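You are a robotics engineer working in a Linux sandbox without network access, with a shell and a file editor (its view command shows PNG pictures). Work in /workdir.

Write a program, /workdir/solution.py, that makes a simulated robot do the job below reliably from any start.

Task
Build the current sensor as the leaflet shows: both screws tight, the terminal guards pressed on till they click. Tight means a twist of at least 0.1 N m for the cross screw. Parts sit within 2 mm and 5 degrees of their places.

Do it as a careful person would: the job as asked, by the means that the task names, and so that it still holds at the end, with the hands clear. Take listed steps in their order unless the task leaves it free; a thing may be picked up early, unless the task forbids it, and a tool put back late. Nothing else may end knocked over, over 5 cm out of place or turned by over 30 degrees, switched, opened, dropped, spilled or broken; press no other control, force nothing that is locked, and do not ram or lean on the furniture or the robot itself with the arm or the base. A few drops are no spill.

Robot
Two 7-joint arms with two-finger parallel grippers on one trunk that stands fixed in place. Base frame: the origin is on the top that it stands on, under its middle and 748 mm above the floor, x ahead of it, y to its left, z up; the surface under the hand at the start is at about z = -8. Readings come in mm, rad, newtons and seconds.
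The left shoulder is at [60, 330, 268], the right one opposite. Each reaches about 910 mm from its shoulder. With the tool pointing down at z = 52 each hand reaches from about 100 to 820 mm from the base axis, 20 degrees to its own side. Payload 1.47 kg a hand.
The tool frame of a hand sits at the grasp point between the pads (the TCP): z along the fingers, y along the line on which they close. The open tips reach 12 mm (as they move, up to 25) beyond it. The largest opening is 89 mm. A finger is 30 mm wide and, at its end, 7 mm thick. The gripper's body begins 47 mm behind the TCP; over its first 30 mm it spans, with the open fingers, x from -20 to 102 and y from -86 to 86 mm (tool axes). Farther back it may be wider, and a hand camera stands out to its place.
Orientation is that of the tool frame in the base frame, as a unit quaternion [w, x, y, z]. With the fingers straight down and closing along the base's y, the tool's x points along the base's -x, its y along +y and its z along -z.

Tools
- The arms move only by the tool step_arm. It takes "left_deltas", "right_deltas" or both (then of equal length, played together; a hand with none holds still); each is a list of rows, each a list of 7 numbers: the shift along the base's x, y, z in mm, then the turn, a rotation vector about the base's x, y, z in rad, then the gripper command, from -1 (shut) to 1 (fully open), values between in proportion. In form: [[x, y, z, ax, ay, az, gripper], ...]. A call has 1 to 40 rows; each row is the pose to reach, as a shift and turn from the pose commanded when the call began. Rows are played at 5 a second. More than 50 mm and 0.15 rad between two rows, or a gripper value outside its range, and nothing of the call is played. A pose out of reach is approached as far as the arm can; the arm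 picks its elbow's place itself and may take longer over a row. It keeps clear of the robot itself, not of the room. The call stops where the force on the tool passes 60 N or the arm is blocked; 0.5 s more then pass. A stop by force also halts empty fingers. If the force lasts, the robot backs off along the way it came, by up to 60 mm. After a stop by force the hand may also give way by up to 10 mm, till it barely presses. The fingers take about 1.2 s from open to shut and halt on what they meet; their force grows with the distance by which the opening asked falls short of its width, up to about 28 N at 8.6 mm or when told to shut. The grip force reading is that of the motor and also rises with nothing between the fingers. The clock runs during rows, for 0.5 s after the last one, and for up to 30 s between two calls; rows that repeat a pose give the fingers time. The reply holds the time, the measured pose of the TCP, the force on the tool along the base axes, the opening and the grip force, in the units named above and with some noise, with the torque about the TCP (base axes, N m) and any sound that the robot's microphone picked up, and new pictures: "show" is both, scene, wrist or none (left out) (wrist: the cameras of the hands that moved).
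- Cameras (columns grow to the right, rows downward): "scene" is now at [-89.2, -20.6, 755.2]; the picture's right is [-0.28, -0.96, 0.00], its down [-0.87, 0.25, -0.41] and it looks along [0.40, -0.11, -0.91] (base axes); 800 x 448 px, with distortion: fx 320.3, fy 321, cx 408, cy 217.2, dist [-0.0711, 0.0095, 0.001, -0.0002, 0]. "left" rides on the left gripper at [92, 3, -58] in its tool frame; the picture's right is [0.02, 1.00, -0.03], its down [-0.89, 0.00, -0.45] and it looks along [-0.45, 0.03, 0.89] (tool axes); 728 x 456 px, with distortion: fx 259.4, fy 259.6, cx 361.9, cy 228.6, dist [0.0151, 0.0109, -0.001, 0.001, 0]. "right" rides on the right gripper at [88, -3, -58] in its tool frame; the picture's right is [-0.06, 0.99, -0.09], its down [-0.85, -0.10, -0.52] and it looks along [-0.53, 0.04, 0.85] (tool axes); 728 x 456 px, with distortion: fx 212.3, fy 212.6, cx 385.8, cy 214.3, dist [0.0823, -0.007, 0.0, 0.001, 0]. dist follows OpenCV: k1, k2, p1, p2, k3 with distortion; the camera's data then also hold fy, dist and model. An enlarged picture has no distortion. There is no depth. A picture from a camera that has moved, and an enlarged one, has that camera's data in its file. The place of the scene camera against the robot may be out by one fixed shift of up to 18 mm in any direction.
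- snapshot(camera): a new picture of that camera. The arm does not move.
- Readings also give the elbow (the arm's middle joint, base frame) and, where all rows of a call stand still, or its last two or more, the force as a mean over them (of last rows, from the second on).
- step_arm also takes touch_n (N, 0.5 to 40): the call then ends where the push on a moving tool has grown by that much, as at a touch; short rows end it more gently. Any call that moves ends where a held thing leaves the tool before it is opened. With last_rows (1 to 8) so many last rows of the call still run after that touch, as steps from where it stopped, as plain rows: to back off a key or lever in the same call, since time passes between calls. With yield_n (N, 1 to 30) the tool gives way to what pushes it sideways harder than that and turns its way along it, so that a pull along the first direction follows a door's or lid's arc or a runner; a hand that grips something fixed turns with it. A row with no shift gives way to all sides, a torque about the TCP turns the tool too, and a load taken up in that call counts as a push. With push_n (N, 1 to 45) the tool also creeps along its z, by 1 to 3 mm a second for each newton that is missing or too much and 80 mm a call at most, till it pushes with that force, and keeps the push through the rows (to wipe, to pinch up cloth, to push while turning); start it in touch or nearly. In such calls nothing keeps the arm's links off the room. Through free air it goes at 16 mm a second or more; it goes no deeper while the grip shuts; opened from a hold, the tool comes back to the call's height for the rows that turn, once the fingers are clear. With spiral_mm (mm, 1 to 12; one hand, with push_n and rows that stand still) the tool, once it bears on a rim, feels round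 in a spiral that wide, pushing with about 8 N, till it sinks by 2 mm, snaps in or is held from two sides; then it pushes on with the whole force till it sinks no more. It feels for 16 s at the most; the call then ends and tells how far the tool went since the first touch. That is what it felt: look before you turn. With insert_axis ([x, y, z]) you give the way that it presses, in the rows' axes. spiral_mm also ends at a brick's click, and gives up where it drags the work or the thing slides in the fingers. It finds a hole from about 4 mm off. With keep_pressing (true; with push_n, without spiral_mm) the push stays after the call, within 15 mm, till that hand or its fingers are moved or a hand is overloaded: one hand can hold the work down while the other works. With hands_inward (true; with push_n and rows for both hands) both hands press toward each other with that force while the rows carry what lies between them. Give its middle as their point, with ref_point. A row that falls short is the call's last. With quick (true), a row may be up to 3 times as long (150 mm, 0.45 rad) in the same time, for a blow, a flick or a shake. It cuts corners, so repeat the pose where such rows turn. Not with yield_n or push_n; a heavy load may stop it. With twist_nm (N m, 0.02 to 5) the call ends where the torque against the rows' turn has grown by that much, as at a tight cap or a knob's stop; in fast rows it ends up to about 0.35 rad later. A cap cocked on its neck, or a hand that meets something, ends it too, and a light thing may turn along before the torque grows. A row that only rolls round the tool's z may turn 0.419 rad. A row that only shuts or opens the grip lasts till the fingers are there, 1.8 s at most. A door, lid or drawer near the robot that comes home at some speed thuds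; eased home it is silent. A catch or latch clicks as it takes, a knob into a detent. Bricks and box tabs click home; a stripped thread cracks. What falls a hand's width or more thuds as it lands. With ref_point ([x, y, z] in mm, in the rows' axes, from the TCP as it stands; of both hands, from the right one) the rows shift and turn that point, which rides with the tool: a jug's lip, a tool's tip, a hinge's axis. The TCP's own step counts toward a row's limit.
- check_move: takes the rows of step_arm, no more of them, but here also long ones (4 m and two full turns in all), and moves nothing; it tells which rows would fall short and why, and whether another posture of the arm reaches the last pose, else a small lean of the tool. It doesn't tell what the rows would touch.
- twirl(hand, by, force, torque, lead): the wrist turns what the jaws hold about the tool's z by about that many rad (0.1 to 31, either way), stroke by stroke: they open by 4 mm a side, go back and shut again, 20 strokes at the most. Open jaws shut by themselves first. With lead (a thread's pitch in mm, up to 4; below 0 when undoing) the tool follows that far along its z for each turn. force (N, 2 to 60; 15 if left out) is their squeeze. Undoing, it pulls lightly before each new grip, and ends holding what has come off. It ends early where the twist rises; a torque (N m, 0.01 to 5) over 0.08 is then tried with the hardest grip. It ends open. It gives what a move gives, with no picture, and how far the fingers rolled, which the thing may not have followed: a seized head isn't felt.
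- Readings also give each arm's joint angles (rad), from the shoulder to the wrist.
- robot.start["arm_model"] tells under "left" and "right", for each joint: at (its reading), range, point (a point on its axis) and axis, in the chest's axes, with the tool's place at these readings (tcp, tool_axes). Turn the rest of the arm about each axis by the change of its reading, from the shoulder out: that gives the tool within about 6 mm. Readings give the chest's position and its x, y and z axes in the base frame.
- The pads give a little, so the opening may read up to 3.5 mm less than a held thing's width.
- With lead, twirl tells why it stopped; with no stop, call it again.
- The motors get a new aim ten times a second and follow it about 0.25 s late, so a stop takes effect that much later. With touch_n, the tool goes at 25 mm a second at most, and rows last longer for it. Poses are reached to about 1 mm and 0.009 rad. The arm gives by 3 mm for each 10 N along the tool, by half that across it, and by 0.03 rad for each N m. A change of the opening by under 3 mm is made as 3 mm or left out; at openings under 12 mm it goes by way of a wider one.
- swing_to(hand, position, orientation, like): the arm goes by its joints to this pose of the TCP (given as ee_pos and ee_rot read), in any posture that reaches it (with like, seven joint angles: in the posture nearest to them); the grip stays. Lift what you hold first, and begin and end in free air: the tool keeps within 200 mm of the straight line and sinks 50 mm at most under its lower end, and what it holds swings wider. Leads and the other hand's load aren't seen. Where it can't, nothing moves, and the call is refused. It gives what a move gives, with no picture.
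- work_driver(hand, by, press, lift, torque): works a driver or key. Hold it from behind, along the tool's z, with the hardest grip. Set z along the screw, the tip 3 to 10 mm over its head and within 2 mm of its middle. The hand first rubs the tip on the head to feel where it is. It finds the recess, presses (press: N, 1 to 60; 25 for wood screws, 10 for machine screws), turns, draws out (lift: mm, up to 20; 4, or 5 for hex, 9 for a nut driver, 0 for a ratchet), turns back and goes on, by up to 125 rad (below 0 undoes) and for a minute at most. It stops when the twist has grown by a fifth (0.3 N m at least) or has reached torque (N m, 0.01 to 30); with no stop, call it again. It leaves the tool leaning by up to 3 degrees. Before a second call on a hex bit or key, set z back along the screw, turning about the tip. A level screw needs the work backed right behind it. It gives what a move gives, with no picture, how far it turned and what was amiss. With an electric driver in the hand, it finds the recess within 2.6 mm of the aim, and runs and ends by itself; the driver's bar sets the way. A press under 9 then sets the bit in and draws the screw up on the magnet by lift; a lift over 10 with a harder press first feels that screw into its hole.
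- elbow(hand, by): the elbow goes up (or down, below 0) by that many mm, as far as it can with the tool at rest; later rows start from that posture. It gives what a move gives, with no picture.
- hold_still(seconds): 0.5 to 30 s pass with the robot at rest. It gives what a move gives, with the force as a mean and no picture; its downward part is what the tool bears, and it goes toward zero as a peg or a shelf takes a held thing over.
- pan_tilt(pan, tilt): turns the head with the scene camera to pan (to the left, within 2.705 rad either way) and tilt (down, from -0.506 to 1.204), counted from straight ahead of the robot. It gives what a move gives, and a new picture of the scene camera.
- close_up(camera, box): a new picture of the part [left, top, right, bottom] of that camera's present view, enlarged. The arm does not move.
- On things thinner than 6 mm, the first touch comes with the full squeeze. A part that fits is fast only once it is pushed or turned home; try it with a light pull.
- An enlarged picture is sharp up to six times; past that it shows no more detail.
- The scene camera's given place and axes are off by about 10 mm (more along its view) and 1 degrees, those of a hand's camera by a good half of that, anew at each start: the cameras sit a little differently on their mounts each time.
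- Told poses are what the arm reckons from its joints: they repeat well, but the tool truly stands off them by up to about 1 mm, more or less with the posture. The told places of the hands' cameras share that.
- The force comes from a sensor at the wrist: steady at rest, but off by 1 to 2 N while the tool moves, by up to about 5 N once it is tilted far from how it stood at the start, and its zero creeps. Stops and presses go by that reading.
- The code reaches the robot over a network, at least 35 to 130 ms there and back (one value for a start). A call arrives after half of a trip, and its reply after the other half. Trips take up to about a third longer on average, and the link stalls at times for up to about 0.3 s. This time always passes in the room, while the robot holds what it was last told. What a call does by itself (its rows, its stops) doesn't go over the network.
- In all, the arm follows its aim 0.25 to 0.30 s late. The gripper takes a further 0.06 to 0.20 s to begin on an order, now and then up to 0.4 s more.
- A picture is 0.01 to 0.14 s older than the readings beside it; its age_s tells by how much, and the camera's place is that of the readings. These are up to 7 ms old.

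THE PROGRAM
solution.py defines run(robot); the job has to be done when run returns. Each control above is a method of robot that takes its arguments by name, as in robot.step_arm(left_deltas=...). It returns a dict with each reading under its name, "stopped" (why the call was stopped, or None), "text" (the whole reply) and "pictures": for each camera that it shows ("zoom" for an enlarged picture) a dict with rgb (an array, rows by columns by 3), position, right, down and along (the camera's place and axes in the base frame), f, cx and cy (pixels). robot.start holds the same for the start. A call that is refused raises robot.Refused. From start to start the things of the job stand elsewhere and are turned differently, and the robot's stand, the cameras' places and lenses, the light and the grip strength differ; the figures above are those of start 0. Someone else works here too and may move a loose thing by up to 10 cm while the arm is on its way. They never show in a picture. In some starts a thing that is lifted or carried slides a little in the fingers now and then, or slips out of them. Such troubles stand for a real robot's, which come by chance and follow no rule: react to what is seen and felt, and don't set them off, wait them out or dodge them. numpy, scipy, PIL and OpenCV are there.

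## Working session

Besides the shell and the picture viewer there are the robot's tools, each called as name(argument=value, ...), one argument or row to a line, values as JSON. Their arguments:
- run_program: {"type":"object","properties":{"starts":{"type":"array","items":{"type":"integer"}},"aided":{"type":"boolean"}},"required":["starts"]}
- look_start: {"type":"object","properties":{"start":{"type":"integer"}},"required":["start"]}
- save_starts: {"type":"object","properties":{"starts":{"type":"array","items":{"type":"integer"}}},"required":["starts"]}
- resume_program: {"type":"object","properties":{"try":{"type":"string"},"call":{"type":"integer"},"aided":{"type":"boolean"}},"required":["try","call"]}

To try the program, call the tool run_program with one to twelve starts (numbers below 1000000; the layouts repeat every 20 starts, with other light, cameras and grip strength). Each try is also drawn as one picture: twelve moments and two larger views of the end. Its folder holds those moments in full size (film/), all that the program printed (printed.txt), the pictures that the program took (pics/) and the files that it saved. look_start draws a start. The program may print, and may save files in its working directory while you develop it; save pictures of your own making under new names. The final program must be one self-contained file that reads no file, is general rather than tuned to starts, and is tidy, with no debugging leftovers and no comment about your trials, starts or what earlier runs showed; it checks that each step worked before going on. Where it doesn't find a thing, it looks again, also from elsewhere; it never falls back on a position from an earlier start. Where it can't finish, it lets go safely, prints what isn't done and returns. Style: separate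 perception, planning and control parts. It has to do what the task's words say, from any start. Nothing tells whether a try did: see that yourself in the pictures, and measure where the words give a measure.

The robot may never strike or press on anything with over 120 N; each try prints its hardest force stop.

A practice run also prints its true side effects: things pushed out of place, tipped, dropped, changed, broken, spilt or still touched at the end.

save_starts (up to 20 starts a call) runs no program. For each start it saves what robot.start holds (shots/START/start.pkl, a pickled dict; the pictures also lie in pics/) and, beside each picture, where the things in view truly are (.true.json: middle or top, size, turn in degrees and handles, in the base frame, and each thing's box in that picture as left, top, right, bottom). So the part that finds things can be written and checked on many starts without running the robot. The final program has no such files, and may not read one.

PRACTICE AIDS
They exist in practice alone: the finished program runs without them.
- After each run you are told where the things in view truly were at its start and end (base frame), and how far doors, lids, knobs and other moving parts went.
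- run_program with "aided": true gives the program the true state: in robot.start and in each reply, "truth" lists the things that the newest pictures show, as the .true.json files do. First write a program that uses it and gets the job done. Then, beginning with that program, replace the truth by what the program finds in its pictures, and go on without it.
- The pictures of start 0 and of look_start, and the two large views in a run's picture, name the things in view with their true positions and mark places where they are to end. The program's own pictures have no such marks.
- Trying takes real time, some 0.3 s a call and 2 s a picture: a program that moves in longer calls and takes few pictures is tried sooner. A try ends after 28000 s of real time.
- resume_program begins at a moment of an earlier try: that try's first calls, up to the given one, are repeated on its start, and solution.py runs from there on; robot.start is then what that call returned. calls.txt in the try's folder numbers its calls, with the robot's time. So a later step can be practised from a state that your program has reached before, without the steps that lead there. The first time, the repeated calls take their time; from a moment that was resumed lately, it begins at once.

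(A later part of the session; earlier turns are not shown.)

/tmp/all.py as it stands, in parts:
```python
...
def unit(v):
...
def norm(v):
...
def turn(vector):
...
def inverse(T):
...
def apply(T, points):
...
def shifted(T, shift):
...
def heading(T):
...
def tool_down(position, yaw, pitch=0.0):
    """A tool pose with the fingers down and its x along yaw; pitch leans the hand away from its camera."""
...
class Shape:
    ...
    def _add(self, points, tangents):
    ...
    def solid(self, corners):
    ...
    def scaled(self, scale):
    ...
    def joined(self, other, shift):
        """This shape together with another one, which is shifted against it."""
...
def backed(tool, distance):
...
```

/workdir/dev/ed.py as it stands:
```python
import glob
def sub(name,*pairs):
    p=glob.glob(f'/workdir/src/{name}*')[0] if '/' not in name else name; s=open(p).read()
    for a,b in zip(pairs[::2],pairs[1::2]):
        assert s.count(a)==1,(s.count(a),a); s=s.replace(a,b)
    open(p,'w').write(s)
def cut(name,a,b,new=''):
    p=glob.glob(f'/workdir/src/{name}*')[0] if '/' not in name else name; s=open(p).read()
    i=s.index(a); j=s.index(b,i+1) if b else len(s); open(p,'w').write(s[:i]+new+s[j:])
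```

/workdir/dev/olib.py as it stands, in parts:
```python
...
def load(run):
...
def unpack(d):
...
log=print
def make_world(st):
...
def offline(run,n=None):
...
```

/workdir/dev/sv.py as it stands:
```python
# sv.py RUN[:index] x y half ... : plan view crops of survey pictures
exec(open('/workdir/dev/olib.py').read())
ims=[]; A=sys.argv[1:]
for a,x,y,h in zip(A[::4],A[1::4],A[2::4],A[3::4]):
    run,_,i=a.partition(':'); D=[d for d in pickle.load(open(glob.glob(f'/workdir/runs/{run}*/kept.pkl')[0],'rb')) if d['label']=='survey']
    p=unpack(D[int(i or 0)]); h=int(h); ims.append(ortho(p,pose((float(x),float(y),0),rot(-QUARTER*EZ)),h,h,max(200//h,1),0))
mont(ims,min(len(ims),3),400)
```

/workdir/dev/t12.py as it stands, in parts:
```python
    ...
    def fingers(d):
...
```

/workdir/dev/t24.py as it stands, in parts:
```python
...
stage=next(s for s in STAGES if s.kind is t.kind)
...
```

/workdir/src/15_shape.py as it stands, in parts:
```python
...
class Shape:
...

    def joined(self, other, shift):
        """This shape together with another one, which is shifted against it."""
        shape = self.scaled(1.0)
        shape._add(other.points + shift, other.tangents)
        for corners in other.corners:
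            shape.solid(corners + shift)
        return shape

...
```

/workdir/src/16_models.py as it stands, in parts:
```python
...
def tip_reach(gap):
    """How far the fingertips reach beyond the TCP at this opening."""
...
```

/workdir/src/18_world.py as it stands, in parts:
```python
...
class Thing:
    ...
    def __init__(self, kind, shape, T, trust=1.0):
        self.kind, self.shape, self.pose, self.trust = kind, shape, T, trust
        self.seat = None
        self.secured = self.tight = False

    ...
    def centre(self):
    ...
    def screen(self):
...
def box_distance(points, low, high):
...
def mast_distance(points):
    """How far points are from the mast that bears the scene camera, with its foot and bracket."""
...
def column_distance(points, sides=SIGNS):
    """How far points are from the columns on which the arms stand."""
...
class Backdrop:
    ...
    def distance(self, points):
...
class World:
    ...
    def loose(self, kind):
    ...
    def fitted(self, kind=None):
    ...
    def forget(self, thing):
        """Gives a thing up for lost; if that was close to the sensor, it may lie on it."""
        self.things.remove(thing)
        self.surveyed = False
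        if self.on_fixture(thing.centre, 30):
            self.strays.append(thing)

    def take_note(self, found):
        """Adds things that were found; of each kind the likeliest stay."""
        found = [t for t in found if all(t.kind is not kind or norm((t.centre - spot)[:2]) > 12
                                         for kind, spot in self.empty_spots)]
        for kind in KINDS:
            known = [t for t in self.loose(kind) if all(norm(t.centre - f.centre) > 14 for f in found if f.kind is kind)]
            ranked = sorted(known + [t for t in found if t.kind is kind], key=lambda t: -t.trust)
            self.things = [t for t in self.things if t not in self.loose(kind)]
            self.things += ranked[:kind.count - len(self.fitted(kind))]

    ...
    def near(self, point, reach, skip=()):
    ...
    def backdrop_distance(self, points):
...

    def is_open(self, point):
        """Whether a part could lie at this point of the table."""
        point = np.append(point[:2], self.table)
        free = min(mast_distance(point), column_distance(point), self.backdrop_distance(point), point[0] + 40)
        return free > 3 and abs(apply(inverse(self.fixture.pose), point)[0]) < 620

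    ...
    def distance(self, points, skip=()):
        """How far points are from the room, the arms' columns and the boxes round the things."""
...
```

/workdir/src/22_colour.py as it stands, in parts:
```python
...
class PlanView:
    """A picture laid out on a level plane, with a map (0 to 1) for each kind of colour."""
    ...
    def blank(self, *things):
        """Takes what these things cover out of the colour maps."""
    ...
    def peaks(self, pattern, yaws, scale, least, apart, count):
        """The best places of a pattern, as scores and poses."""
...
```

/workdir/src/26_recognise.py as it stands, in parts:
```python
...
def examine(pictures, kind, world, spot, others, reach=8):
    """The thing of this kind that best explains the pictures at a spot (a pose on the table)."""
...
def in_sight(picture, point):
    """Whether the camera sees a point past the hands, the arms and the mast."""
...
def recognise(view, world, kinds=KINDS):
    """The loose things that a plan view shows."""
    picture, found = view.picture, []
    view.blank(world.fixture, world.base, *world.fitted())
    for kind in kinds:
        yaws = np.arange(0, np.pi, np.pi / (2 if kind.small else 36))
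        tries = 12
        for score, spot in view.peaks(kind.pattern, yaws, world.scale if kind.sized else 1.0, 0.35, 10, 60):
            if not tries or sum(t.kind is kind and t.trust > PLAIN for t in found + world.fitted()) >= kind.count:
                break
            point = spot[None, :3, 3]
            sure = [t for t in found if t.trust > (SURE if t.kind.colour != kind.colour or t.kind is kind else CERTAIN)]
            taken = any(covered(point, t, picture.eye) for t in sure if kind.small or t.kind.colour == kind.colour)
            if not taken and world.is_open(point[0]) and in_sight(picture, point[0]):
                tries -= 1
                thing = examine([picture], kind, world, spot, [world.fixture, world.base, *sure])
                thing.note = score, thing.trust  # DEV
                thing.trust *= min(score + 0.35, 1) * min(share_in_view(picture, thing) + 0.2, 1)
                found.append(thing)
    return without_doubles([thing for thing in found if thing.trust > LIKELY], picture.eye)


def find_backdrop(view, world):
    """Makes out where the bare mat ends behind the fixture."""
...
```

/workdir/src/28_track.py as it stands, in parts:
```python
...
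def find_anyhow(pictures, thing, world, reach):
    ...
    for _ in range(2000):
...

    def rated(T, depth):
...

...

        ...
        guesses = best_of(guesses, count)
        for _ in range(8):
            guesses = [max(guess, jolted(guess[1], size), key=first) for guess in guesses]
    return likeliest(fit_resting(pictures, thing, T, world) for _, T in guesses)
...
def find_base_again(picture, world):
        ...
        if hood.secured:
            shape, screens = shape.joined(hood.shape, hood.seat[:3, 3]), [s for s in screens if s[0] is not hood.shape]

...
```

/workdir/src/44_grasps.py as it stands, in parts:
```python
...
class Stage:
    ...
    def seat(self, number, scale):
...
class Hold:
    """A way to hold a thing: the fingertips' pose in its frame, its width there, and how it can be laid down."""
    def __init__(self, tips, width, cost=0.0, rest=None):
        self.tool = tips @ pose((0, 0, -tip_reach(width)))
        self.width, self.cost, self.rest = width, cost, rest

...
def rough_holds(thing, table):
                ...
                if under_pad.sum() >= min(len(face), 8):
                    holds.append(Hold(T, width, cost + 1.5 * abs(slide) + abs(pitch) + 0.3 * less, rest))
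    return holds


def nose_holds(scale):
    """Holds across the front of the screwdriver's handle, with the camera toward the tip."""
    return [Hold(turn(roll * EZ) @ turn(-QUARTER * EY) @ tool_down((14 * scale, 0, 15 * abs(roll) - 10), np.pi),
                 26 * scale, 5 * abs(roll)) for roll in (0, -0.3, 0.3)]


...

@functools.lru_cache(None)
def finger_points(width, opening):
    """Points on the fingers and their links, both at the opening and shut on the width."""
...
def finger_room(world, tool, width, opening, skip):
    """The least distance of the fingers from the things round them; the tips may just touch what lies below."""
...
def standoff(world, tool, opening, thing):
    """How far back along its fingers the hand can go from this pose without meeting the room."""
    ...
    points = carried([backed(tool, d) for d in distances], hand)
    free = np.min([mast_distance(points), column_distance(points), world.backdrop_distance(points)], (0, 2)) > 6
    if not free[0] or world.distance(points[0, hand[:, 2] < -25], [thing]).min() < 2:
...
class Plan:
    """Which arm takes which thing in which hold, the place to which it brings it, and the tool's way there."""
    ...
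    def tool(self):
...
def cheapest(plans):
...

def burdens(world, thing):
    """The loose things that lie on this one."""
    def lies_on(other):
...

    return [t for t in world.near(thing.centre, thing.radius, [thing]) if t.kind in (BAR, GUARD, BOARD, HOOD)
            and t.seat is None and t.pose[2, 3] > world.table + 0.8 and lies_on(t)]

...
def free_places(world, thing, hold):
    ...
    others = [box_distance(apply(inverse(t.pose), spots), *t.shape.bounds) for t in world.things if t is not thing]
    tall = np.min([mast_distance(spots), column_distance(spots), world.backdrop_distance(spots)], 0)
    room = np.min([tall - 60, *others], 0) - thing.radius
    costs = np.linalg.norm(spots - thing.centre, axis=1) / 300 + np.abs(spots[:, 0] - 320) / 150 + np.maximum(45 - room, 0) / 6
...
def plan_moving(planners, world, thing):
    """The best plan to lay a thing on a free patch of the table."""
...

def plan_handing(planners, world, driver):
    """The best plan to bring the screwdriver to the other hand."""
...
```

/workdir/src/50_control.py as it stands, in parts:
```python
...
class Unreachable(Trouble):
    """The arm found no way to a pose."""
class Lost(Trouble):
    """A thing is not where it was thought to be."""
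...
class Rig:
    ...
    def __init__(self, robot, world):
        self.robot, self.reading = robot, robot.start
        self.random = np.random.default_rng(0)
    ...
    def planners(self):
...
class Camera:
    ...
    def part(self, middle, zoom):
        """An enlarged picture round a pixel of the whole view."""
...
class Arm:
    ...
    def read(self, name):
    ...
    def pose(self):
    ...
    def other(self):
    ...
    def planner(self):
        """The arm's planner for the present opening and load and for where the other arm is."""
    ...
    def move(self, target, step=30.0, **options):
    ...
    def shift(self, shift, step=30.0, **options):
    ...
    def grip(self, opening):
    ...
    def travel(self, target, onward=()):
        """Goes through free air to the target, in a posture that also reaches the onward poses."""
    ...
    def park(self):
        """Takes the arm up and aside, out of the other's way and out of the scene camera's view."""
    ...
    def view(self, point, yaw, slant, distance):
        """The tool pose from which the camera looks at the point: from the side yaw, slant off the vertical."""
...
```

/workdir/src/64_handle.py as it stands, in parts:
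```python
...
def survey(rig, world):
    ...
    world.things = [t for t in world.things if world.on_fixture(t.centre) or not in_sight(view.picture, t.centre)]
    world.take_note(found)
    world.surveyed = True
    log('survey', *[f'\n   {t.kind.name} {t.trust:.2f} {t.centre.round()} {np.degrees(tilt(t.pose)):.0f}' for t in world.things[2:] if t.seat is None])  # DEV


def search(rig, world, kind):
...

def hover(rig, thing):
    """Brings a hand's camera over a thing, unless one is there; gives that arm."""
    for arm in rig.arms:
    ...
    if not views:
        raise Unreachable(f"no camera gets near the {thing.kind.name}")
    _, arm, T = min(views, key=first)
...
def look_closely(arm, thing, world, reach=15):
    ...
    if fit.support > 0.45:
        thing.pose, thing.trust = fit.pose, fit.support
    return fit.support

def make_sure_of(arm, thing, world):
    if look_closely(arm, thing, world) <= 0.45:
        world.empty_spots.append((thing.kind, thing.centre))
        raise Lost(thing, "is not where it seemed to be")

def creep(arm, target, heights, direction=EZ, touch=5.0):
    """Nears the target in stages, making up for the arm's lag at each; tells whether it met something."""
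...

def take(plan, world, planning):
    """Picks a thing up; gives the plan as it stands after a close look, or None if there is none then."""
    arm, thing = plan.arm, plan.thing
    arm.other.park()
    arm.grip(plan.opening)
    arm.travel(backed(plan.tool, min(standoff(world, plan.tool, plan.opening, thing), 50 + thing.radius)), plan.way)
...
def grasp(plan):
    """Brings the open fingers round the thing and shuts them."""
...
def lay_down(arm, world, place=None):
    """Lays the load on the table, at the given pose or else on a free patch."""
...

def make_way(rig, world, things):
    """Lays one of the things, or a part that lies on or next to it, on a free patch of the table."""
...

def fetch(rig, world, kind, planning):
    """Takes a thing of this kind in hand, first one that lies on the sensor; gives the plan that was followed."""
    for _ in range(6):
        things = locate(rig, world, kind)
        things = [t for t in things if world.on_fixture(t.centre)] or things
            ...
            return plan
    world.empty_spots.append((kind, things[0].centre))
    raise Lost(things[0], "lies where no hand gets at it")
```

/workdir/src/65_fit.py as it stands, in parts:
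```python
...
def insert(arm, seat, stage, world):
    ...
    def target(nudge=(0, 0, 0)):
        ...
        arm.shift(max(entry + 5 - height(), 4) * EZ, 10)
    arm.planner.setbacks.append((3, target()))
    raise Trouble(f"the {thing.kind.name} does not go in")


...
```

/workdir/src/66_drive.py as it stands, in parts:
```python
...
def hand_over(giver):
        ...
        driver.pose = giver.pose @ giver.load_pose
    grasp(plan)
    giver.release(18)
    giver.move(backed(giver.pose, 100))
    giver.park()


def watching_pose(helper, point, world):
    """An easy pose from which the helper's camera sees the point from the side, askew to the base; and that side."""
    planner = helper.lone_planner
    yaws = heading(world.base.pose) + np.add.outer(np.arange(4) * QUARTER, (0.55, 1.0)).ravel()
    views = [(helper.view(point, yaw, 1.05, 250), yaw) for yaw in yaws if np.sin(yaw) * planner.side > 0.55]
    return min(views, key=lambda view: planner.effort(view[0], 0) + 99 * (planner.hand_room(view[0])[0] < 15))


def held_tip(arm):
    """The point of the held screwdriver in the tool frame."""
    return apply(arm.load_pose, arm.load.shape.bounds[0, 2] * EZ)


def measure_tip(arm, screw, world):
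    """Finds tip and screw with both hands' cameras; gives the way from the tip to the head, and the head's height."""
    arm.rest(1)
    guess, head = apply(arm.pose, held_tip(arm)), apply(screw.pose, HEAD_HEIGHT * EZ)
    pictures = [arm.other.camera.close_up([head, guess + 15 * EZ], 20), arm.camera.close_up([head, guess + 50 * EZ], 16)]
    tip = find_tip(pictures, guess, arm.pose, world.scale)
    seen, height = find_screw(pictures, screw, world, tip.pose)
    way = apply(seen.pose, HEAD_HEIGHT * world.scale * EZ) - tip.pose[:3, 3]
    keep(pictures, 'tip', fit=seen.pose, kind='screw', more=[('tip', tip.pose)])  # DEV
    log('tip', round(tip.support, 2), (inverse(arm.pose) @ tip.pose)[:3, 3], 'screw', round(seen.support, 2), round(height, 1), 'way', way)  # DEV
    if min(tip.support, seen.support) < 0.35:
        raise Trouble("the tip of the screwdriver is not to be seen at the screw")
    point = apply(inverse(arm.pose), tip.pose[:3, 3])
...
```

View /workdir/pics/m2.png

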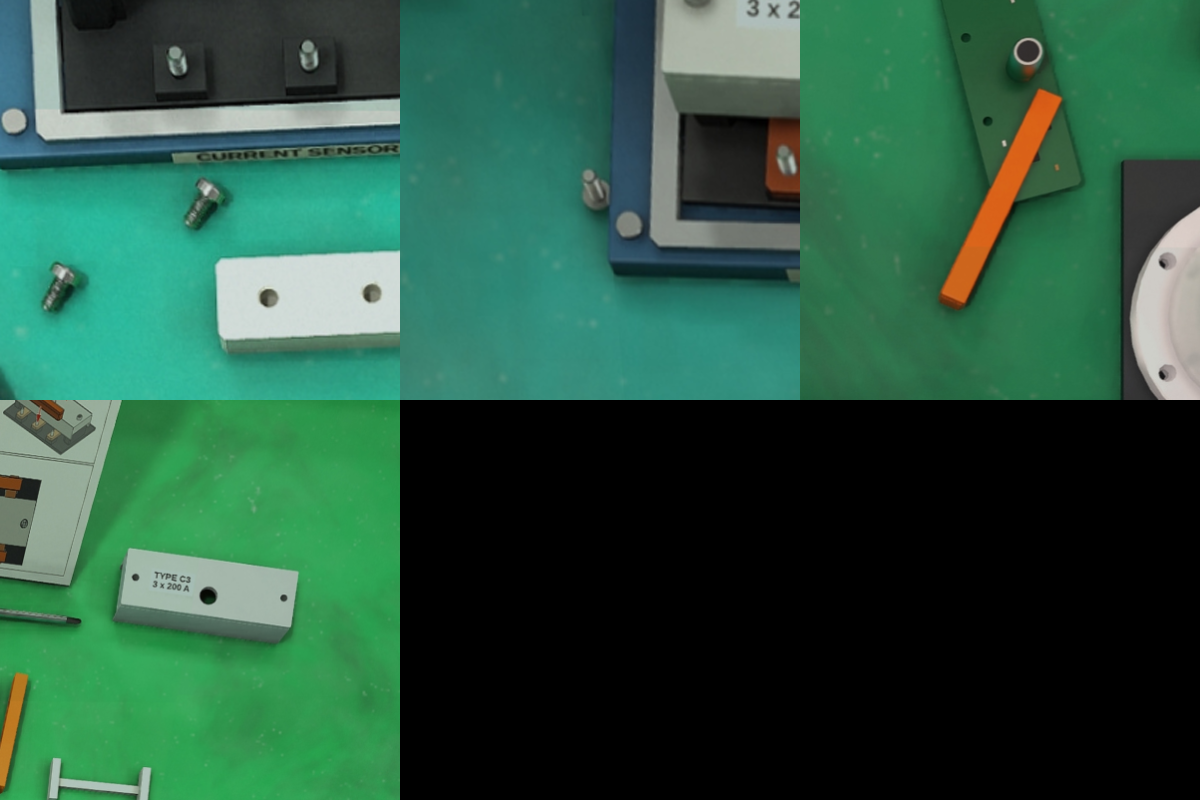

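View /workdir/pics/m.png

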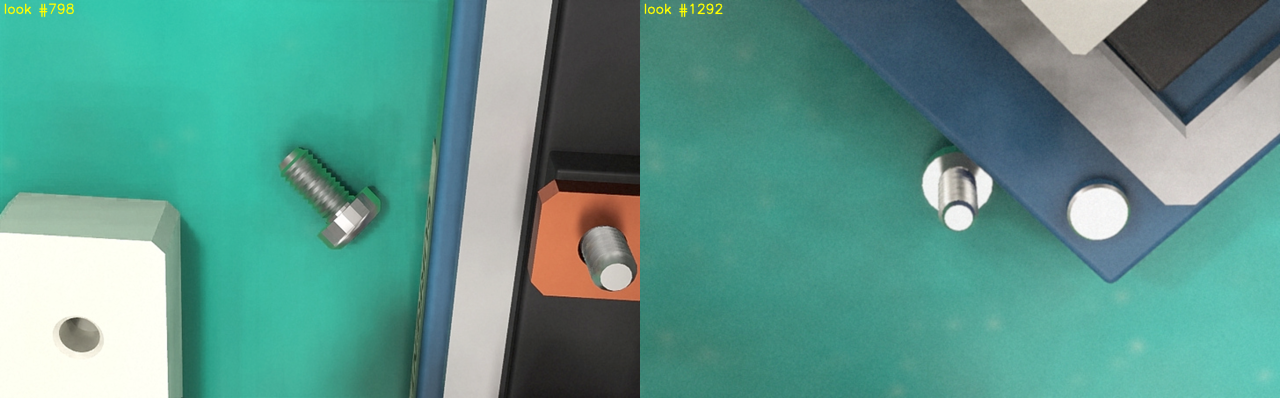

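```bash
cd /workdir; cat > dev/t27.py <<'E'
# t27.py RUN[:survey index] kind x y : why a thing is not recognised
exec(open('/workdir/dev/olib.py').read())
run,_,i=sys.argv[1].partition(':'); D=[d for d in pickle.load(open(glob.glob(f'/workdir/runs/{run}*/kept.pkl')[0],'rb')) if d['label']=='survey']; d=D[int(i or 0)]
rig,world=offline(run,d['n']); kind=next(k for k in KINDS if k.name.endswith(sys.argv[2])); xy=np.array([*map(float,sys.argv[3:5]),0])
p=unpack(d); p.balls=np.zeros((0,4)); view=PlanView(p,(-80,-660),(700,660),world.table+7,2.0); world.backdrop=find_backdrop(view,world)
view.blank(world.fixture, world.base, *world.fitted())
for s,spot in view.peaks(kind.pattern,np.arange(0,np.pi,np.pi/(2 if kind.small else 36)),world.scale,0.1,10,60):
    if norm(spot[:2,3]-xy[:2])<40 or s>0.35: t=examine([p],kind,world,spot,[world.fixture,world.base]); print(round(s,2),spot[:2,3],world.is_open(spot[:3,3]),in_sight(p,spot[:3,3]),round(t.trust,2),t.centre)
c=((xy[:2]-view.points[0,0,:2])/2).astype(int); print({k:round(float(v[c[1]-3:c[1]+4,c[0]-3:c[0]+4].mean()),2) for k,v in view.maps.items()},view.rgb[c[1],c[0]],view.mat[c[1],c[0]])
E
python3 dev/t27.py 035_start144 hood 499 -400; grep -n "^look board\|^anyhow\|^neighbour\|TROUBLE\|^   board\|^   terminal\|make way" runs/035_start133/log.txt | cut -c1-170 | sed -n '1,6p;/^6[0-9][0-9]:\|^7[0-9][0-9]:/p'
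```

```text
0.94 [ 510. -378.] False True 0.92 [ 499.61 -377.51    3.54]
0.75 [ 608. -244.] False True 0.33 [ 593.7  -237.11    3.54]
0.72 [-58. 260.] False True 0.25 [-64.87 266.75   3.54]
0.71 [626. 128.] False True 0.3 [628.58 129.13   3.54]
0.69 [  2. 628.] False True 0.19 [ -5.14 617.08   3.54]
0.69 [  14. -634.] True True 0.04 [  15.67 -621.71    3.54]
0.66 [668.  82.] False True 0.33 [680.39  77.43   3.54]
0.66 [-56. 292.] False True 0.35 [-59.8  299.56   3.54]
0.63 [ -56. -578.] False True 0.05 [ -53.53 -567.55    3.54]
0.6 [ 660. -210.] False True 0.34 [ 656.98 -198.33    3.54]
0.6 [ 96. 346.] False False 0.34 [ 95.6  351.39   3.54]
0.6 [ 198. -536.] True False 0.09 [ 204.34 -525.8     3.54]
0.59 [  34. -636.] True True 0.06 [  44.42 -629.93    3.54]
0.59 [618. -60.] False True 0.35 [606.93 -69.59   3.54]
0.58 [ 134. -558.] True False 0.12 [ 126.58 -556.29    3.54]
0.58 [620. -42.] False True 0.19 [624.09 -33.74   3.54]
0.58 [  54. -608.] True True 0.14 [  43.58 -600.75    3.54]
0.58 [  94. -344.] False False 0.3 [  84.98 -336.08    3.54]
0.57 [  42. -314.] False False 0.17 [  51.72 -302.7     3.54]
0.57 [-42. 578.] False True 0.05 [-43.91 568.61   3.54]
0.57 [618. 588.] False True 0.17 [598.85 574.89   3.54]
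0.56 [660. -12.] False True 0.24 [668.63 -19.11   3.54]
0.55 [200. 572.] True False 0.05 [204.96 567.64   3.54]
0.52 [-56. 458.] False True 0.41 [-60.7  442.16   3.54]
0.51 [ 602. -206.] False True 0.23 [ 590.71 -196.13    3.54]
0.51 [  28. -348.] False False 0.17 [  36.85 -343.71    3.54]
0.51 [ 72. 310.] False False 0.26 [ 63.05 295.64   3.54]
0.5 [188. 506.] True False 0.1 [197.37 503.66   3.54]
0.5 [198. 528.] True False 0.08 [202.59 517.66   3.54]
0.49 [ -28. -474.] True True 0.17 [ -27.   -469.3     3.54]
0.49 [620.   0.] False True 0.26 [625.14   1.46   3.54]
0.49 [ -12. -548.] True True 0.11 [ -12.82 -537.57    3.54]
0.48 [572. -68.] False True 0.2 [564.8  -71.43   3.54]
0.48 [618. -14.] False True 0.22 [621.47 -22.41   3.54]
0.48 [ 660. -120.] False True 0.31 [ 664.65 -126.15    3.54]
0.47 [136. 510.] True False 0.16 [122.51 494.3    3.54]
0.47 [ 44. 608.] False True 0.13 [ 35.02 605.91   3.54]
0.46 [ 12. 308.] False False 0.3 [  9.29 296.53   3.54]
0.45 [138. 586.] True False 0.1 [133.49 573.58   3.54]
0.45 [ 560. -196.] False True 0.3 [ 567.38 -195.53    3.54]
0.44 [ 530. -290.] True True 0.29 [ 515.26 -278.62    3.54]
0.44 [ 562. -176.] False True 0.42 [ 569.78 -177.45    3.54]
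0.44 [146. 628.] False False 0.07 [155.19 618.23   3.54]
0.42 [670. 630.] False True 0.22 [651.76 625.12   3.54]
0.42 [  28. -478.] True True 0.11 [  30.39 -470.23    3.54]
0.41 [566. -18.] False True 0.22 [574.02 -24.22   3.54]
0.4 [ 80. 406.] True False 0.11 [ 76.36 394.19   3.54]
0.37 [ -4. 426.] True True 0.1 [-10.04 410.02   3.54]
0.36 [ 60. 394.] False False 0.21 [ 60.16 402.07   3.54]
0.36 [ 608. -160.] False True 0.32 [ 606.93 -150.95    3.54]
{'blue': 0.0, 'warm': 0.0, 'grey': 1.0, 'light': 1.0, 'dark': 0.0, 'other': 1.0, 'laminate': 0.0} [165. 183. 171.] [ 46.29 142.51  75.2 ]
82:   board rack 0.88 [ 380. -289.    1.] 0 
86:   board 0.70 [ 182. -203.   13.] 6 
87:   terminal guard 0.77 [ 246. -327.    3.] 0 
88:   terminal guard 0.64 [ 116. -198.   10.] 9 
106:neighbour sensing block 0.8 [-0.91 -0.95 -0.26]
107:neighbour sensing block 0.8 [-1.   -0.7  -0.14]
656:anyhow (0.77, np.float64(2.59), array([293.81,  72.21,  -4.18]), 0) (0.77, np.float64(2.54), array([293.81,  72.21,  -4.18]), 0)
703:make way terminal guard [ 115.57 -198.17    9.74] 5.661565026692753
709:neighbour board 0.76 [ 0.12  0.52 -1.92]
717:anyhow (0.73, np.float64(2.37), array([ 118.87, -201.48,   -4.08]), 9) (0.74, np.float64(2.35), array([ 118.87, -201.36,   -4.  ]), 8)
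755:anyhow (0.03, np.float64(1.74), array([ 167.7 , -224.81,    3.7 ]), 4) (0.08, np.float64(1.73), array([ 147.73, -232.14,    2.23]), 11)
756:look board 0.03 [ 167.7  -224.81    3.7 ] [-14.4  -21.7    1.35] 4 views 3
757:TROUBLE Lost('the board is not where it seemed to be') ['fit_part', 'fetch', 'take', 'make_sure_of'] call 556
783:   board rack 0.88 [ 380. -289.    1.] 0 
787:   board 0.36 [281. 226.   9.] 6 
788:   terminal guard 0.77 [ 246. -327.    3.] 0 
789:   terminal guard 0.61 [280. 162.   3.] 0 
793:make way board [280.8  225.76   9.38] None
794:make way terminal guard [280.17 162.21   2.5 ] 3.855903041340998
```

```bash
cd /workdir; sed -n '703,756p' runs/035_start133/log.txt | grep -v "close_up\|check_move" | sed 's/M\[[^]]*\]//' | cut -c1-170 | sed -n '8,32p'; RAW=1 python3 dev/show.py 035_start133:look524,look621,held1650,look1620; ls shots | tr '\n' ' '
```

```text
  #523 t624.4 step_arm left_deltas=2x[ 22.   -60.    -0.    -0.     0.     0.    -0.47] -> [131.3, -191.0, 137.1] F[0.0, 0.1, 0.3]  g23.1  
  #524 t625.2 step_arm left_deltas=1x[ 0.    0.    0.    0.    0.    0.   -0.47] -> [131.2, -190.3, 137.0] F[0.1, -0.1, 0.4]  g23.1  
anyhow (0.73, np.float64(2.37), array([ 118.87, -201.48,   -4.08]), 9) (0.74, np.float64(2.35), array([ 118.87, -201.36,   -4.  ]), 8)
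look terminal guard 0.73 [ 118.87 -201.48   -4.08] [ 2.87 -2.32 -7.15] 9 views 3
plan left 6.0 hold [-40.03   0.    27.58] [ 0.  0. -1.] open 10 to [280.   160.    -4.25] [0. 0. 1.] 10
  #527 t644.1 step_arm left_deltas=5x[-44.    14.   -79.     0.01   0.13  -0.02  -0.47] -> [87.4, -176.5, 57.9] F[0.4, 0.0, 0.1]  g23.1  
  #528 t644.9 step_arm left_deltas=1x[ 0.    0.    0.    0.    0.    0.   -0.47] -> [87.3, -176.5, 58.1] F[0.4, 0.0, 0.0]  g23.1  
check 0.73 [ 0.13 -0.21  0.  ]
  #530 t646.3 step_arm left_deltas=1x[ -1.    -2.   -19.     0.     0.     0.    -0.47] touch_n=5.0 -> [86.2, -178.4, 38.4] F[0.3, 0.2, 0.1]  g23.1  
  #531 t647.3 step_arm left_deltas=1x[-1.   -2.   -9.    0.    0.    0.01 -0.47] touch_n=5.0 -> [84.8, -180.4, 30.4] F[0.4, 0.1, 0.5]  g23.1  
  #532 t648.0 step_arm left_deltas=1x[ 0.   -0.   -5.    0.    0.   -0.   -0.47] touch_n=5.0 -> [84.9, -180.4, 25.1] F[0.2, -0.1, 0.0]  g23.1  
  #533 t648.8 step_arm left_deltas=1x[-0.   -0.   -2.    0.    0.   -0.   -0.47] touch_n=5.0 -> [84.8, -180.2, 23.1] F[0.0, 0.2, 1.3]  g23.1  
at grasp [ 0.08 -0.6   0.43]
  #534 t650.4 step_arm left_deltas=2x[ 0.  0.  0.  0.  0.  0. -1.] -> [84.8, -180.3, 23.1] F[0.2, -0.4, 0.3]  g14.0  
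  #535 t651.8 step_arm left_deltas=4x[ 2.  4. 30.  0.  0.  0. -1.] -> [86.8, -176.4, 53.5] F[0.3, 0.0, -0.5]  g14.0  
  #537 t658.8 step_arm left_deltas=26x[177.   300.    -0.     0.16   0.05   1.59  -1.  ] -> [263.6, 124.0, 52.9] F[0.3, 0.1, -0.3]  g14.0  
  #538 t660.0 step_arm left_deltas=1x[  0.  -1. -16.   0.   0.   0.  -1.] touch_n=3.0 -> [264.2, 123.1, 37.0] F[0.1, 0.1, -0.1]  g14.0  
  #539 t661.0 step_arm left_deltas=1x[ -0.   0. -10.   0.   0.   0.  -1.] touch_n=3.0 -> [264.2, 122.9, 27.0] F[0.0, 0.0, -0.3]  g14.0  
  #540 t662.1 step_arm left_deltas=1x[-0.  1. -8.  0.  0.  0. -1.] touch_n=3.0 -> [264.4, 123.3, 22.9] F[0.1, 0.3, 0.8]  g14.0  stopped in row 1 (left hand): TOUCH
laid down terminal guard [263.76 123.41  23.33] [-0.64  0.11  0.43]
  #541 t663.5 step_arm left_deltas=2x[ 0.    0.    0.    0.    0.    0.   -0.47] -> [264.4, 123.3, 22.9] F[0.3, 0.1, 0.5]  g24.1  
  #542 t664.7 step_arm left_deltas=3x[ 0.    0.   45.    0.    0.    0.   -0.47] -> [264.2, 123.4, 68.0] F[0.2, -0.2, 0.2]  g24.1  
plans [('left', 3.5, [183.0, -202.0, 12.0])] cpu 174
  #543 t666.4 step_arm left_deltas=2x[ 0.    0.    0.    0.    0.    0.   -0.45] -> [264.1, 123.5, 67.5] F[0.3, 0.1, 0.3]  g24.1  
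  #544 t667.7 step_arm left_deltas=2x[ 0.    0.   50.    0.    0.    0.   -0.45] -> [263.9, 123.6, 118.1] F[0.5, 0.0, -0.3]  g24.1  
0 1 10 1000 1001 11 12 13 14 15 16 17 18 19 2 20 21 3 4 40 41 5 6 7 8 9 
```

View /workdir/pics/m.png

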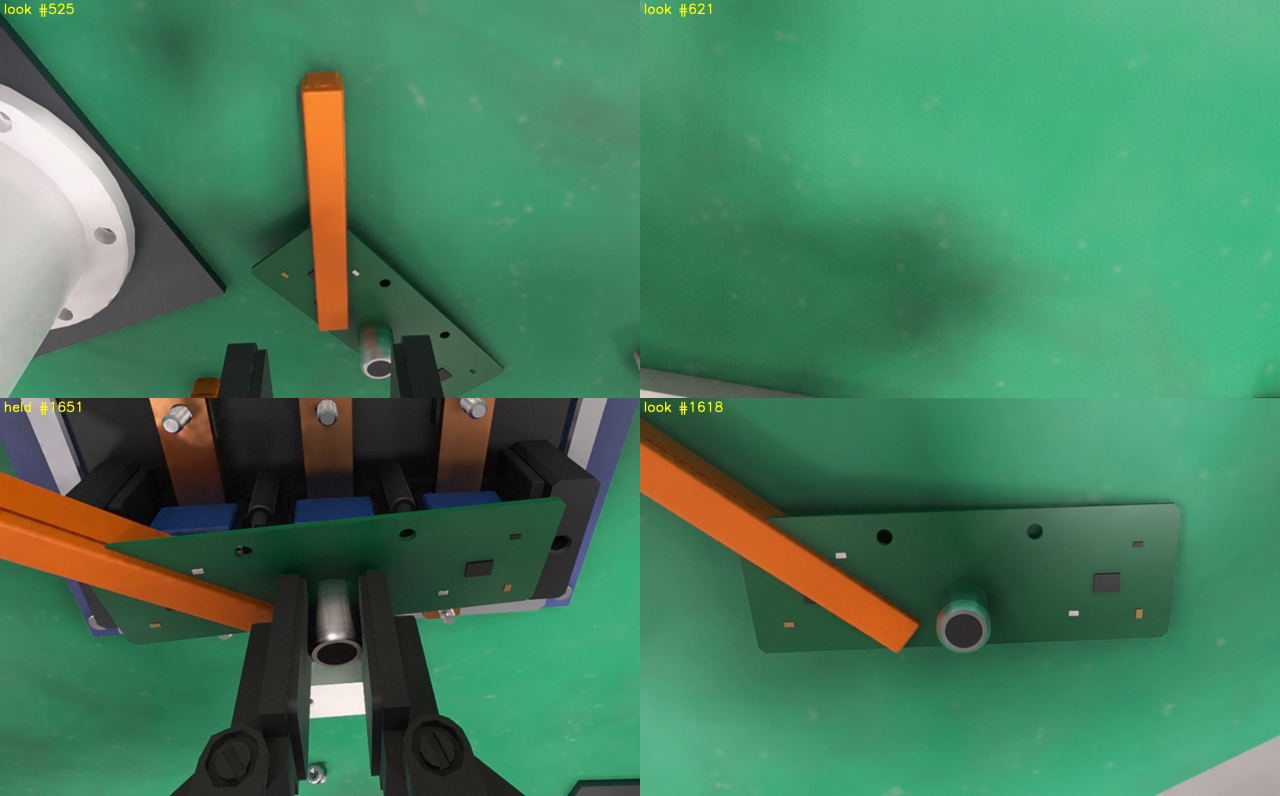

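save_starts(
  starts=[33,53,73,93],
)

```text
shots/33: start.pkl, pics/000_scene.true.json, pics/000_right.true.json, pics/000_left.true.json
shots/53: start.pkl, pics/000_scene.true.json, pics/000_right.true.json, pics/000_left.true.json
shots/73: start.pkl, pics/000_scene.true.json, pics/000_right.true.json, pics/000_left.true.json
shots/93: start.pkl, pics/000_scene.true.json, pics/000_right.true.json, pics/000_left.true.json
```

```bash
cd /workdir; python3 - <<'E'
import json
for s in (13,33,53,73,93):
    seen={}
    for c in ('scene','left','right'):
        d=json.load(open(f'shots/{s}/pics/000_{c}.true.json'))
        d=d if isinstance(d,list) else d.get('things',d)
        for t in d:
            if any(k in t['name'] for k in ('guard','board')) and 'rack' not in t['name']: seen[t['name']]={k:v for k,v in t.items() if k not in('name','box','size')}
    print(s,str(seen)[:600])
E
```

```text
13 {'long circuit board': {'centre': [184.0, -203.0, 13.0], 'yaw': 13.0, 'tilt': 7, 'foot_top_z': [-4.0, 30.0]}, 'terminal guard': {'centre': [246.0, -327.0, 3.0], 'yaw': 163.0, 'tilt': 0, 'foot_top_z': [-4.0, 10.0]}}
33 {'long circuit board': {'centre': [184.0, -204.0, 13.0], 'yaw': 13.0, 'tilt': 7, 'foot_top_z': [-4.0, 30.0]}, 'terminal guard': {'centre': [246.0, -327.0, 3.0], 'yaw': 163.0, 'tilt': 0, 'foot_top_z': [-4.0, 10.0]}}
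53 {'long circuit board': {'centre': [184.0, -204.0, 13.0], 'yaw': 13.0, 'tilt': 7, 'foot_top_z': [-4.0, 30.0]}, 'terminal guard': {'centre': [246.0, -327.0, 3.0], 'yaw': 163.0, 'tilt': 0, 'foot_top_z': [-4.0, 10.0]}}
73 {'long circuit board': {'centre': [184.0, -203.0, 13.0], 'yaw': 13.0, 'tilt': 7, 'foot_top_z': [-4.0, 30.0]}, 'terminal guard': {'centre': [246.0, -327.0, 3.0], 'yaw': 163.0, 'tilt': 0, 'foot_top_z': [-4.0, 10.0]}}
93 {'long circuit board': {'centre': [184.0, -203.0, 13.0], 'yaw': 13.0, 'tilt': 7, 'foot_top_z': [-4.0, 30.0]}, 'terminal guard': {'centre': [246.0, -327.0, 3.0], 'yaw': 163.0, 'tilt': 0, 'foot_top_z': [-4.0, 10.0]}}
```

```bash
cd /workdir
cat > /tmp/e.py <<'E'
from ed import *
sub('15_shape','''    def joined(self, other, shift):
        """This shape together with another one, which is shifted against it."""
        shape = self.scaled(1.0)
        shape._add(other.points + shift, other.tangents)
        for corners in other.corners:
            shape.solid(corners + shift)''','''    def joined(self, other, T):
        """This shape together with another one, which has the pose T in it."""
        shape = self.scaled(1.0)
        shape._add(apply(T, other.points), other.tangents @ T[:3, :3].T)
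        for corners in other.corners:
            shape.solid(apply(T, corners))''')
sub('28_track','''            shape, screens = shape.joined(hood.shape, hood.seat[:3, 3]), [s for s in screens if s[0] is not hood.shape]''',
'''            shape = shape.joined(hood.shape, pose(hood.seat[:3, 3]))
            screens = [screen for screen in screens if screen[0] is not hood.shape]''')
sub('18_world','self.secured = self.tight = False','self.measured = self.secured = self.tight = False',
'''        self.things.remove(thing)
''','''        self.things = [t for t in self.things if t is not thing]
''',
'''    def take_note(self, found):
        """Adds things that were found; of each kind the likeliest stay."""
        found = [t for t in found if all(t.kind is not kind or norm((t.centre - spot)[:2]) > 12
                                         for kind, spot in self.empty_spots)]
''','''    def is_ruled_out(self, thing):
        misses = sum(thing.kind is kind and norm((thing.centre - spot)[:2]) < 12 for kind, spot in self.empty_spots)
        return misses >= (3 if thing.trust > CERTAIN else 1)

    def take_note(self, found):
        """Adds things that were found; of each kind the likeliest stay."""
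        found = [thing for thing in found if not self.is_ruled_out(thing)]
''')
sub('26_recognise','''            if not taken and world.is_open(point[0]) and in_sight(picture, point[0]):
''','''            nearer = point[0] - (25 if kind.small else 105) * (score > 0.8) * world.fixture.pose[:3, 1]
            if not taken and (world.is_open(point[0]) or world.is_open(nearer)) and in_sight(picture, point[0]):
''','''                found.append(thing)
''','''                if thing.trust > CERTAIN or world.is_open(point[0]):
                    found.append(thing)
''')
sub('64_handle','''    world.take_note(found)
    world.surveyed = True
''','''    world.take_note(found)
    view.blank(*[thing for thing in found if thing.trust > CERTAIN])
    world.backdrop = find_backdrop(view, world)
    world.surveyed = True
''','''def hover(rig, thing):
''','''def ruled_out(world, thing, how):
    world.empty_spots.append((thing.kind, thing.centre))
    return Lost(thing, how)


def hover(rig, thing):
''','''        raise Unreachable(f"no camera gets near the {thing.kind.name}")''','''        raise ruled_out(rig.world, thing, "lies where no camera gets near")''',
'''        thing.pose, thing.trust = fit.pose, fit.support
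''','''        thing.pose, thing.trust, thing.measured = fit.pose, fit.support, True
''','''        world.empty_spots.append((thing.kind, thing.centre))
        raise Lost(thing, "is not where it seemed to be")''','''        raise ruled_out(world, thing, "is not where it seemed to be")''',
'''def take(plan, world, planning):
    """Picks a thing up; gives the plan as it stands after a close look, or None if there is none then."""
    arm, thing = plan.arm, plan.thing
    arm.other.park()
''','''def seize(plan, world, planning):
    """Gets hold of a thing; gives the plan as it stands after a close look, or None if there is none then."""
    arm, thing = plan.arm, plan.thing
''','''    grasp(plan)
    arm.move(backed(arm.pose, LIFT), 10)
    return plan
''','''    grasp(plan)
    return plan


def take(plan, world, planning):
    """Picks a thing up; gives the plan that was followed, or None if the hand is empty after all."""
    arm = plan.arm
    arm.other.park()
    plan = seize(plan, world, planning)
    if plan is None:
        return None
    hangers = [(thing, inverse(plan.thing.pose) @ thing.pose) for thing in wedged_onto(world, plan.thing)]
    arm.move(backed(arm.pose, LIFT), 10)
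    return pull_off(arm, *hangers[0], world) if hangers else plan


def pull_off(holder, thing, T, world):
    """Draws a thing that sticks in the holder's load at pose T off it with the other hand, and lays both down."""
    puller, load, world.surveyed = holder.other, holder.load, False
    shape, load.shape = load.shape, load.shape.joined(thing.shape, T)
    try:
        holder.travel(presenting_pose(holder.planner, apply(holder.load_pose, T[:3, 3])))
    finally:
        load.shape, load.pose = shape, holder.pose @ holder.load_pose
    thing.pose = load.pose @ T
    plan = plan_moving({puller: puller.planner}, world, thing)
    if plan and seize(plan, world, plan_moving):
        puller.shift(90 * unit((puller.pose - holder.pose)[:3, 3] * (1, 1, 0)), 3, touch_n=35)
        lay_down(puller, world)
    lay_down(holder, world)
''')
cut('64_handle','def make_way(','def fetch(','''def push(plan, world):
    """Pushes a thing to the plan's place with the shut fingers."""
    arm, end = plan.arm, plan.place @ plan.hold.tool
    log('push', plan.thing.kind.name, plan.tool[:3, 3], end[:3, 3], plan.tool[:3, 0])  # DEV
    arm.other.park()
    arm.grip(0)
    arm.travel(backed(plan.tool, 50), [plan.tool, end])
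    world.surveyed = plan.thing.measured = False
    arm.planner.setbacks.append((3, plan.tool))
    if not creep(arm, plan.tool, (16, 4, 0), touch=3.0) and not arm.move(end, 5, touch_n=8):
        plan.thing.pose = plan.place
    arm.shift(50 * EZ, 12)


def make_way(rig, world, things):
    """Lays one of the things, or a part that lies on or next to it, on a free patch; failing that, pushes it out."""
    on_top = [t for thing in things for t in burdens(world, thing)]
    doubtful = [thing for thing in on_top if not thing.measured]
    for thing in [] if doubtful else on_top + things + parts_round(world, things):
        plan = None if burdens(world, thing) else plan_moving(rig.planners, world, thing)
        log('make way', thing.kind and thing.kind.name, thing.centre, plan and plan.cost)  # DEV
        if plan:
            if plan := take(plan, world, plan_moving):
                lay_down(plan.arm, world, plan.place)
            return
    thing = (doubtful + things)[0]
    if thing.measured and (plan := plan_pushing(rig.planners, world, thing)):
        push(plan, world)
    else:
        make_sure_of(hover(rig, thing), thing, world)


''')
sub('64_handle','    for _ in range(6):\n        things = locate','    for _ in range(8):\n        things = locate',
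'''    world.empty_spots.append((kind, things[0].centre))
    raise Lost(things[0], "lies where no hand gets at it")''','''    raise ruled_out(world, things[0], "lies where no hand gets at it")''')
sub('50_control','self.robot, self.reading = robot, robot.start','self.robot, self.world, self.reading = robot, world, robot.start')
sub('65_fit','''    arm.planner.setbacks.append((3, target()))
''','''    arm.planner.setbacks.append((3, target()))
    world.surveyed = False
''')
sub('44_grasps','''        self.tool = tips @ pose((0, 0, -tip_reach(width)))
''','''        self.tips, self.tool = tips, backed(tips, tip_reach(width))
''','''                    holds.append(Hold(T, width, cost + 1.5 * abs(slide) + abs(pitch) + 0.3 * less, rest))
    return holds
''','''                    holds.append(Hold(T, width, cost + 1.5 * abs(slide) + abs(pitch) + 0.3 * less, rest))
    return holds + skewed(holds, up) if thing.kind.round else holds


def skewed(holds, up):
    """More holds for a round thing: from all sides if it stands, a little askew if it lies."""
    spins = [turn(k * np.pi / 12 * EZ) for k in range(1, 12)] if abs(up[2]) > 0.9 else [turn(k * 0.3 * up) for k in SIGNS]
    return [Hold(spin @ h.tips, h.width, h.cost + 1, h.rest @ inverse(spin)) for h in holds for spin in spins]
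''','''@functools.lru_cache(None)
def finger_points''','''def presenting_pose(planner, point):
    """A tool pose beside the fixture in which a point of the tool frame lies toward the other arm."""
    y = planner.world.fixture.pose[1, 3]
    yaw = np.arctan2(point[1], point[0]) - planner.side * QUARTER
    tools = [tool_down((300, y - np.copysign(200, y), 150), yaw + spin) for spin in (0, -0.4, 0.4)]
    return min(tools, key=lambda T: planner.effort(T, 0))


@functools.lru_cache(None)
def finger_points''','''def burdens(world, thing):
''','''def parts_round(world, things):
    """The loose parts next to these things, the nearest first."""
    def gap(part):
        return min(norm(part.centre - thing.centre) - thing.radius for thing in things) - part.radius

    return sorted((t for stage in STAGES for t in world.loose(stage.kind) if t not in things and gap(t) < 15), key=gap)


def wedged_onto(world, thing):
    """The long parts that reach into this one."""
    def depth(other):
        return -box_distance(apply(inverse(thing.pose) @ other.pose, other.shape.points), *thing.shape.bounds).min()

    long_parts = [t for t in parts_round(world, [thing]) if not t.kind.small and t.trust > SURE]
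    return [t for t in long_parts if depth(t) > 1.5 and not thing.kind.small]


def burdens(world, thing):
''','''    return [t for t in world.near(thing.centre, thing.radius, [thing]) if t.kind in (BAR, GUARD, BOARD, HOOD)
            and t.seat is None and t.pose[2, 3] > world.table + 0.8 and lies_on(t)]''',
'''    return [t for t in parts_round(world, [thing]) if not t.kind.small and t.pose[2, 3] > world.table + 0.8 and lies_on(t)]''',
'''def plan_handing(''','''def gaps_round(world, thing, shift):
    """How far the edges of a thing would be from all else, if it were shifted like that."""
    points = apply(thing.pose, thing.shape.points[::2]) + shift + EZ
    others = [t.shape.distance(apply(inverse(t.pose), points)) for t in world.near(points[0], 2 * thing.radius + 25, [thing])]
    return np.minimum(np.min([world.wall_distance(points), *others], 0), 25)


def free_shifts(world, thing):
    """The shifts by which a thing can slide, each with a cost that falls with the room that it gains."""
    least = min(gaps_round(world, thing, 0).min(), 2) - 0.5
    for yaw in heading(world.fixture.pose) + np.arange(24) * np.pi / 12:
        for length in range(5, 91, 5):
            gaps = gaps_round(world, thing, length * rot(yaw * EZ) @ EX)
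            if gaps.min() < least:
                break
            if length % 15 == 0:
                yield 0.03 * length - 0.5 * gaps.mean(), yaw, length


def plan_pushing(planners, world, thing):
    """The best plan to push a thing with the shut fingers to where there is more room round it."""
    corners, plans = apply(thing.pose, np.vstack(thing.shape.corners)), []
    for cost, yaw, length in sorted(free_shifts(world, thing)):
        frame = pose((*thing.centre[:2], max(corners[:, 2].min(), world.table) + 2), rot(yaw * EZ))
        rear = apply(inverse(frame), corners)[:, 0].min() - 3
        for k, offset in itertools.product(range(4), (0, -1, 1)):
            behind, aside = (7, 9) if k % 2 else (16, 3)
            hold = Hold(inverse(thing.pose) @ frame @ tool_down((rear - behind, offset * aside, 0), k * QUARTER), 0)
            places = [shifted(thing.pose, d * frame[:3, 0]) for d in range(0, length + 1, 15)]
            tools = [place @ hold.tool for place in places]
            if all(finger_room(world, T, 0, 0, [thing]) > 1 and standoff(world, T, 0, thing) >= 50 for T in tools):
                efforts = {arm: max(planner.effort(tools[i], 50) for i in (0, -1)) for arm, planner in planners.items()}
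                plans += [Plan(arm, thing, hold, 0, cost + abs(offset) - k % 2 + effort, places[-1])
                          for arm, effort in efforts.items() if effort < np.inf]
        if len(plans) > 20:
            break
    return cheapest(plans)


def plan_handing(''',
'''    free = np.min([mast_distance(points), column_distance(points), world.backdrop_distance(points)], (0, 2)) > 6''',
'''    free = world.wall_distance(points).min(1) > 6''',
'''    tall = np.min([mast_distance(spots), column_distance(spots), world.backdrop_distance(spots)], 0)
    room = np.min([tall - 60, *others], 0) - thing.radius''','''    room = np.min([world.wall_distance(spots) - 60, *others], 0) - thing.radius''')
sub('18_world','''    def is_open(self, point):''','''    def wall_distance(self, points):
        """How far points are from the mast, the arms' columns and the backdrop."""
        return np.min([mast_distance(points), column_distance(points), self.backdrop_distance(points)], 0)

    def is_open(self, point):''','''        free = min(mast_distance(point), column_distance(point), self.backdrop_distance(point), point[0] + 40)
''','''        free = min(self.wall_distance(point), point[0] + 40)
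''')
E
cd dev; PYTHONPATH=. python3 /tmp/e.py; cd ..; cat dev/t24.py; cat > dev/t28.py <<'E'
# t28.py RUN call : moving and pushing plans after a close look
exec(open('/workdir/dev/olib.py').read())
run=sys.argv[1]; n=int(sys.argv[2]); rig,w0=offline(run,n)
D=pickle.load(open(glob.glob(f'/workdir/runs/{run}*/kept.pkl')[0],'rb')); d=min((d for d in D if d['label']=='look'),key=lambda d:abs(d['n']-n))
w=make_world(d['world']); w0.things,w0.base,w0.fixture=w.things,w.base,w.fixture; world=w0
t=min(world.things[2:],key=lambda t:norm(t.pose-d['prior'])); t.pose=d['fit']
t0=time.time(); p=plan_moving(rig.planners,world,t); print(t.kind.name,t.centre,'move',p and (p.arm.side,p.cost,p.tool[:3,:3],p.opening),round(time.time()-t0))
t0=time.time(); p=plan_pushing(rig.planners,world,t); print('push',p and (p.arm.side,p.cost,p.tool[:3,3],p.tool[:3,0],p.place[:3,3]-t.pose[:3,3]),round(time.time()-t0))
E
python3 dev/t28.py 035_start130 798; python3 dev/t28.py 035_start132 1292
```

```text
# t24.py RUN call : why no plan after a close look
exec(open('/workdir/dev/olib.py').read())
run,n=sys.argv[1],int(sys.argv[2]); rig,w0=offline(run,n)
D=pickle.load(open(glob.glob(f'/workdir/runs/{run}*/kept.pkl')[0],'rb')); d=min((d for d in D if d['label']=='look'),key=lambda d:abs(d['n']-n))
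w=make_world(d['world']); w0.things=w.things; w0.fixture,w0.base=w.fixture,w.base; world=w0; rebackdrop(run,world)
t=min((t for t in world.things[2:] if t.kind.name==d['kind']),key=lambda t:norm(t.pose[:3,3]-d['prior'][:3,3])); t.pose=d['fit']
print(t.pose.round(2),world.table,[(o.kind and o.kind.name,(inverse(t.pose)@o.pose)[:3,3],np.degrees(heading(inverse(t.pose)@o.pose))) for o in world.near(t.centre,t.radius+10,[t])])
for h in fitting_holds(t,world.scale):
    T=t.pose@h.tool; low=apply(T, finger_ends(h.width, 2) + tip_reach(h.width) * EZ)[:, 2].min()-world.table
    print(h.tool[:3,3],'low',round(low,1),'room',round(finger_room(world,T,h.width,h.width+5,[t]),1),'standoff',standoff(world,T,h.width+5,t))
R=rough_holds(t,world.table); print(len(R),len(free_holds(world,t,R)))
print(sorted([(round(finger_room(world,t.pose@h.tool,h.width,h.width+5,[t]),1),standoff(world,t.pose@h.tool,h.width+5,t)) for h in R])[::-1][:30])
ims=[draw(unpack(e),[(o.shape,o.pose) for o in [t,*world.near(t.centre,t.radius+10,[t])]],2,0.8) for e in D if e['n']==d['n']]; mont(ims[:2],2,800)
stage=next(s for s in STAGES if s.kind is t.kind)
for p in plan_fitting(rig.planners,world,t,stage.seat(len(world.fitted(t.kind)),world.scale)),plan_moving(rig.planners,world,t): print(p and (p.arm.side,p.cost,p.hold.tool[:3,3],p.hold.tool[:3,2]))
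screw [240.7   77.43  -2.67] move ('right', np.float64(11.664986542987306), array([[ 0.47, -0.36,  0.81],
       [-0.18, -0.93, -0.31],
       [ 0.87, -0.  , -0.5 ]]), np.float64(15.90273348391775)) 5
push ('right', np.float64(-9.429132133615495), array([246.27,  49.88,  19.  ]), array([-0.3 ,  0.95,  0.  ]), array([-18.1,  57.2,   0. ])) 4
screw [335.53 208.64   7.3 ] move None 0
push ('left', np.float64(-1.1738693556218125), array([359.71, 210.99,  26.03]), array([ 1.  , -0.03,  0.  ]), array([-14.99,   0.4 ,   0.  ])) 6
```

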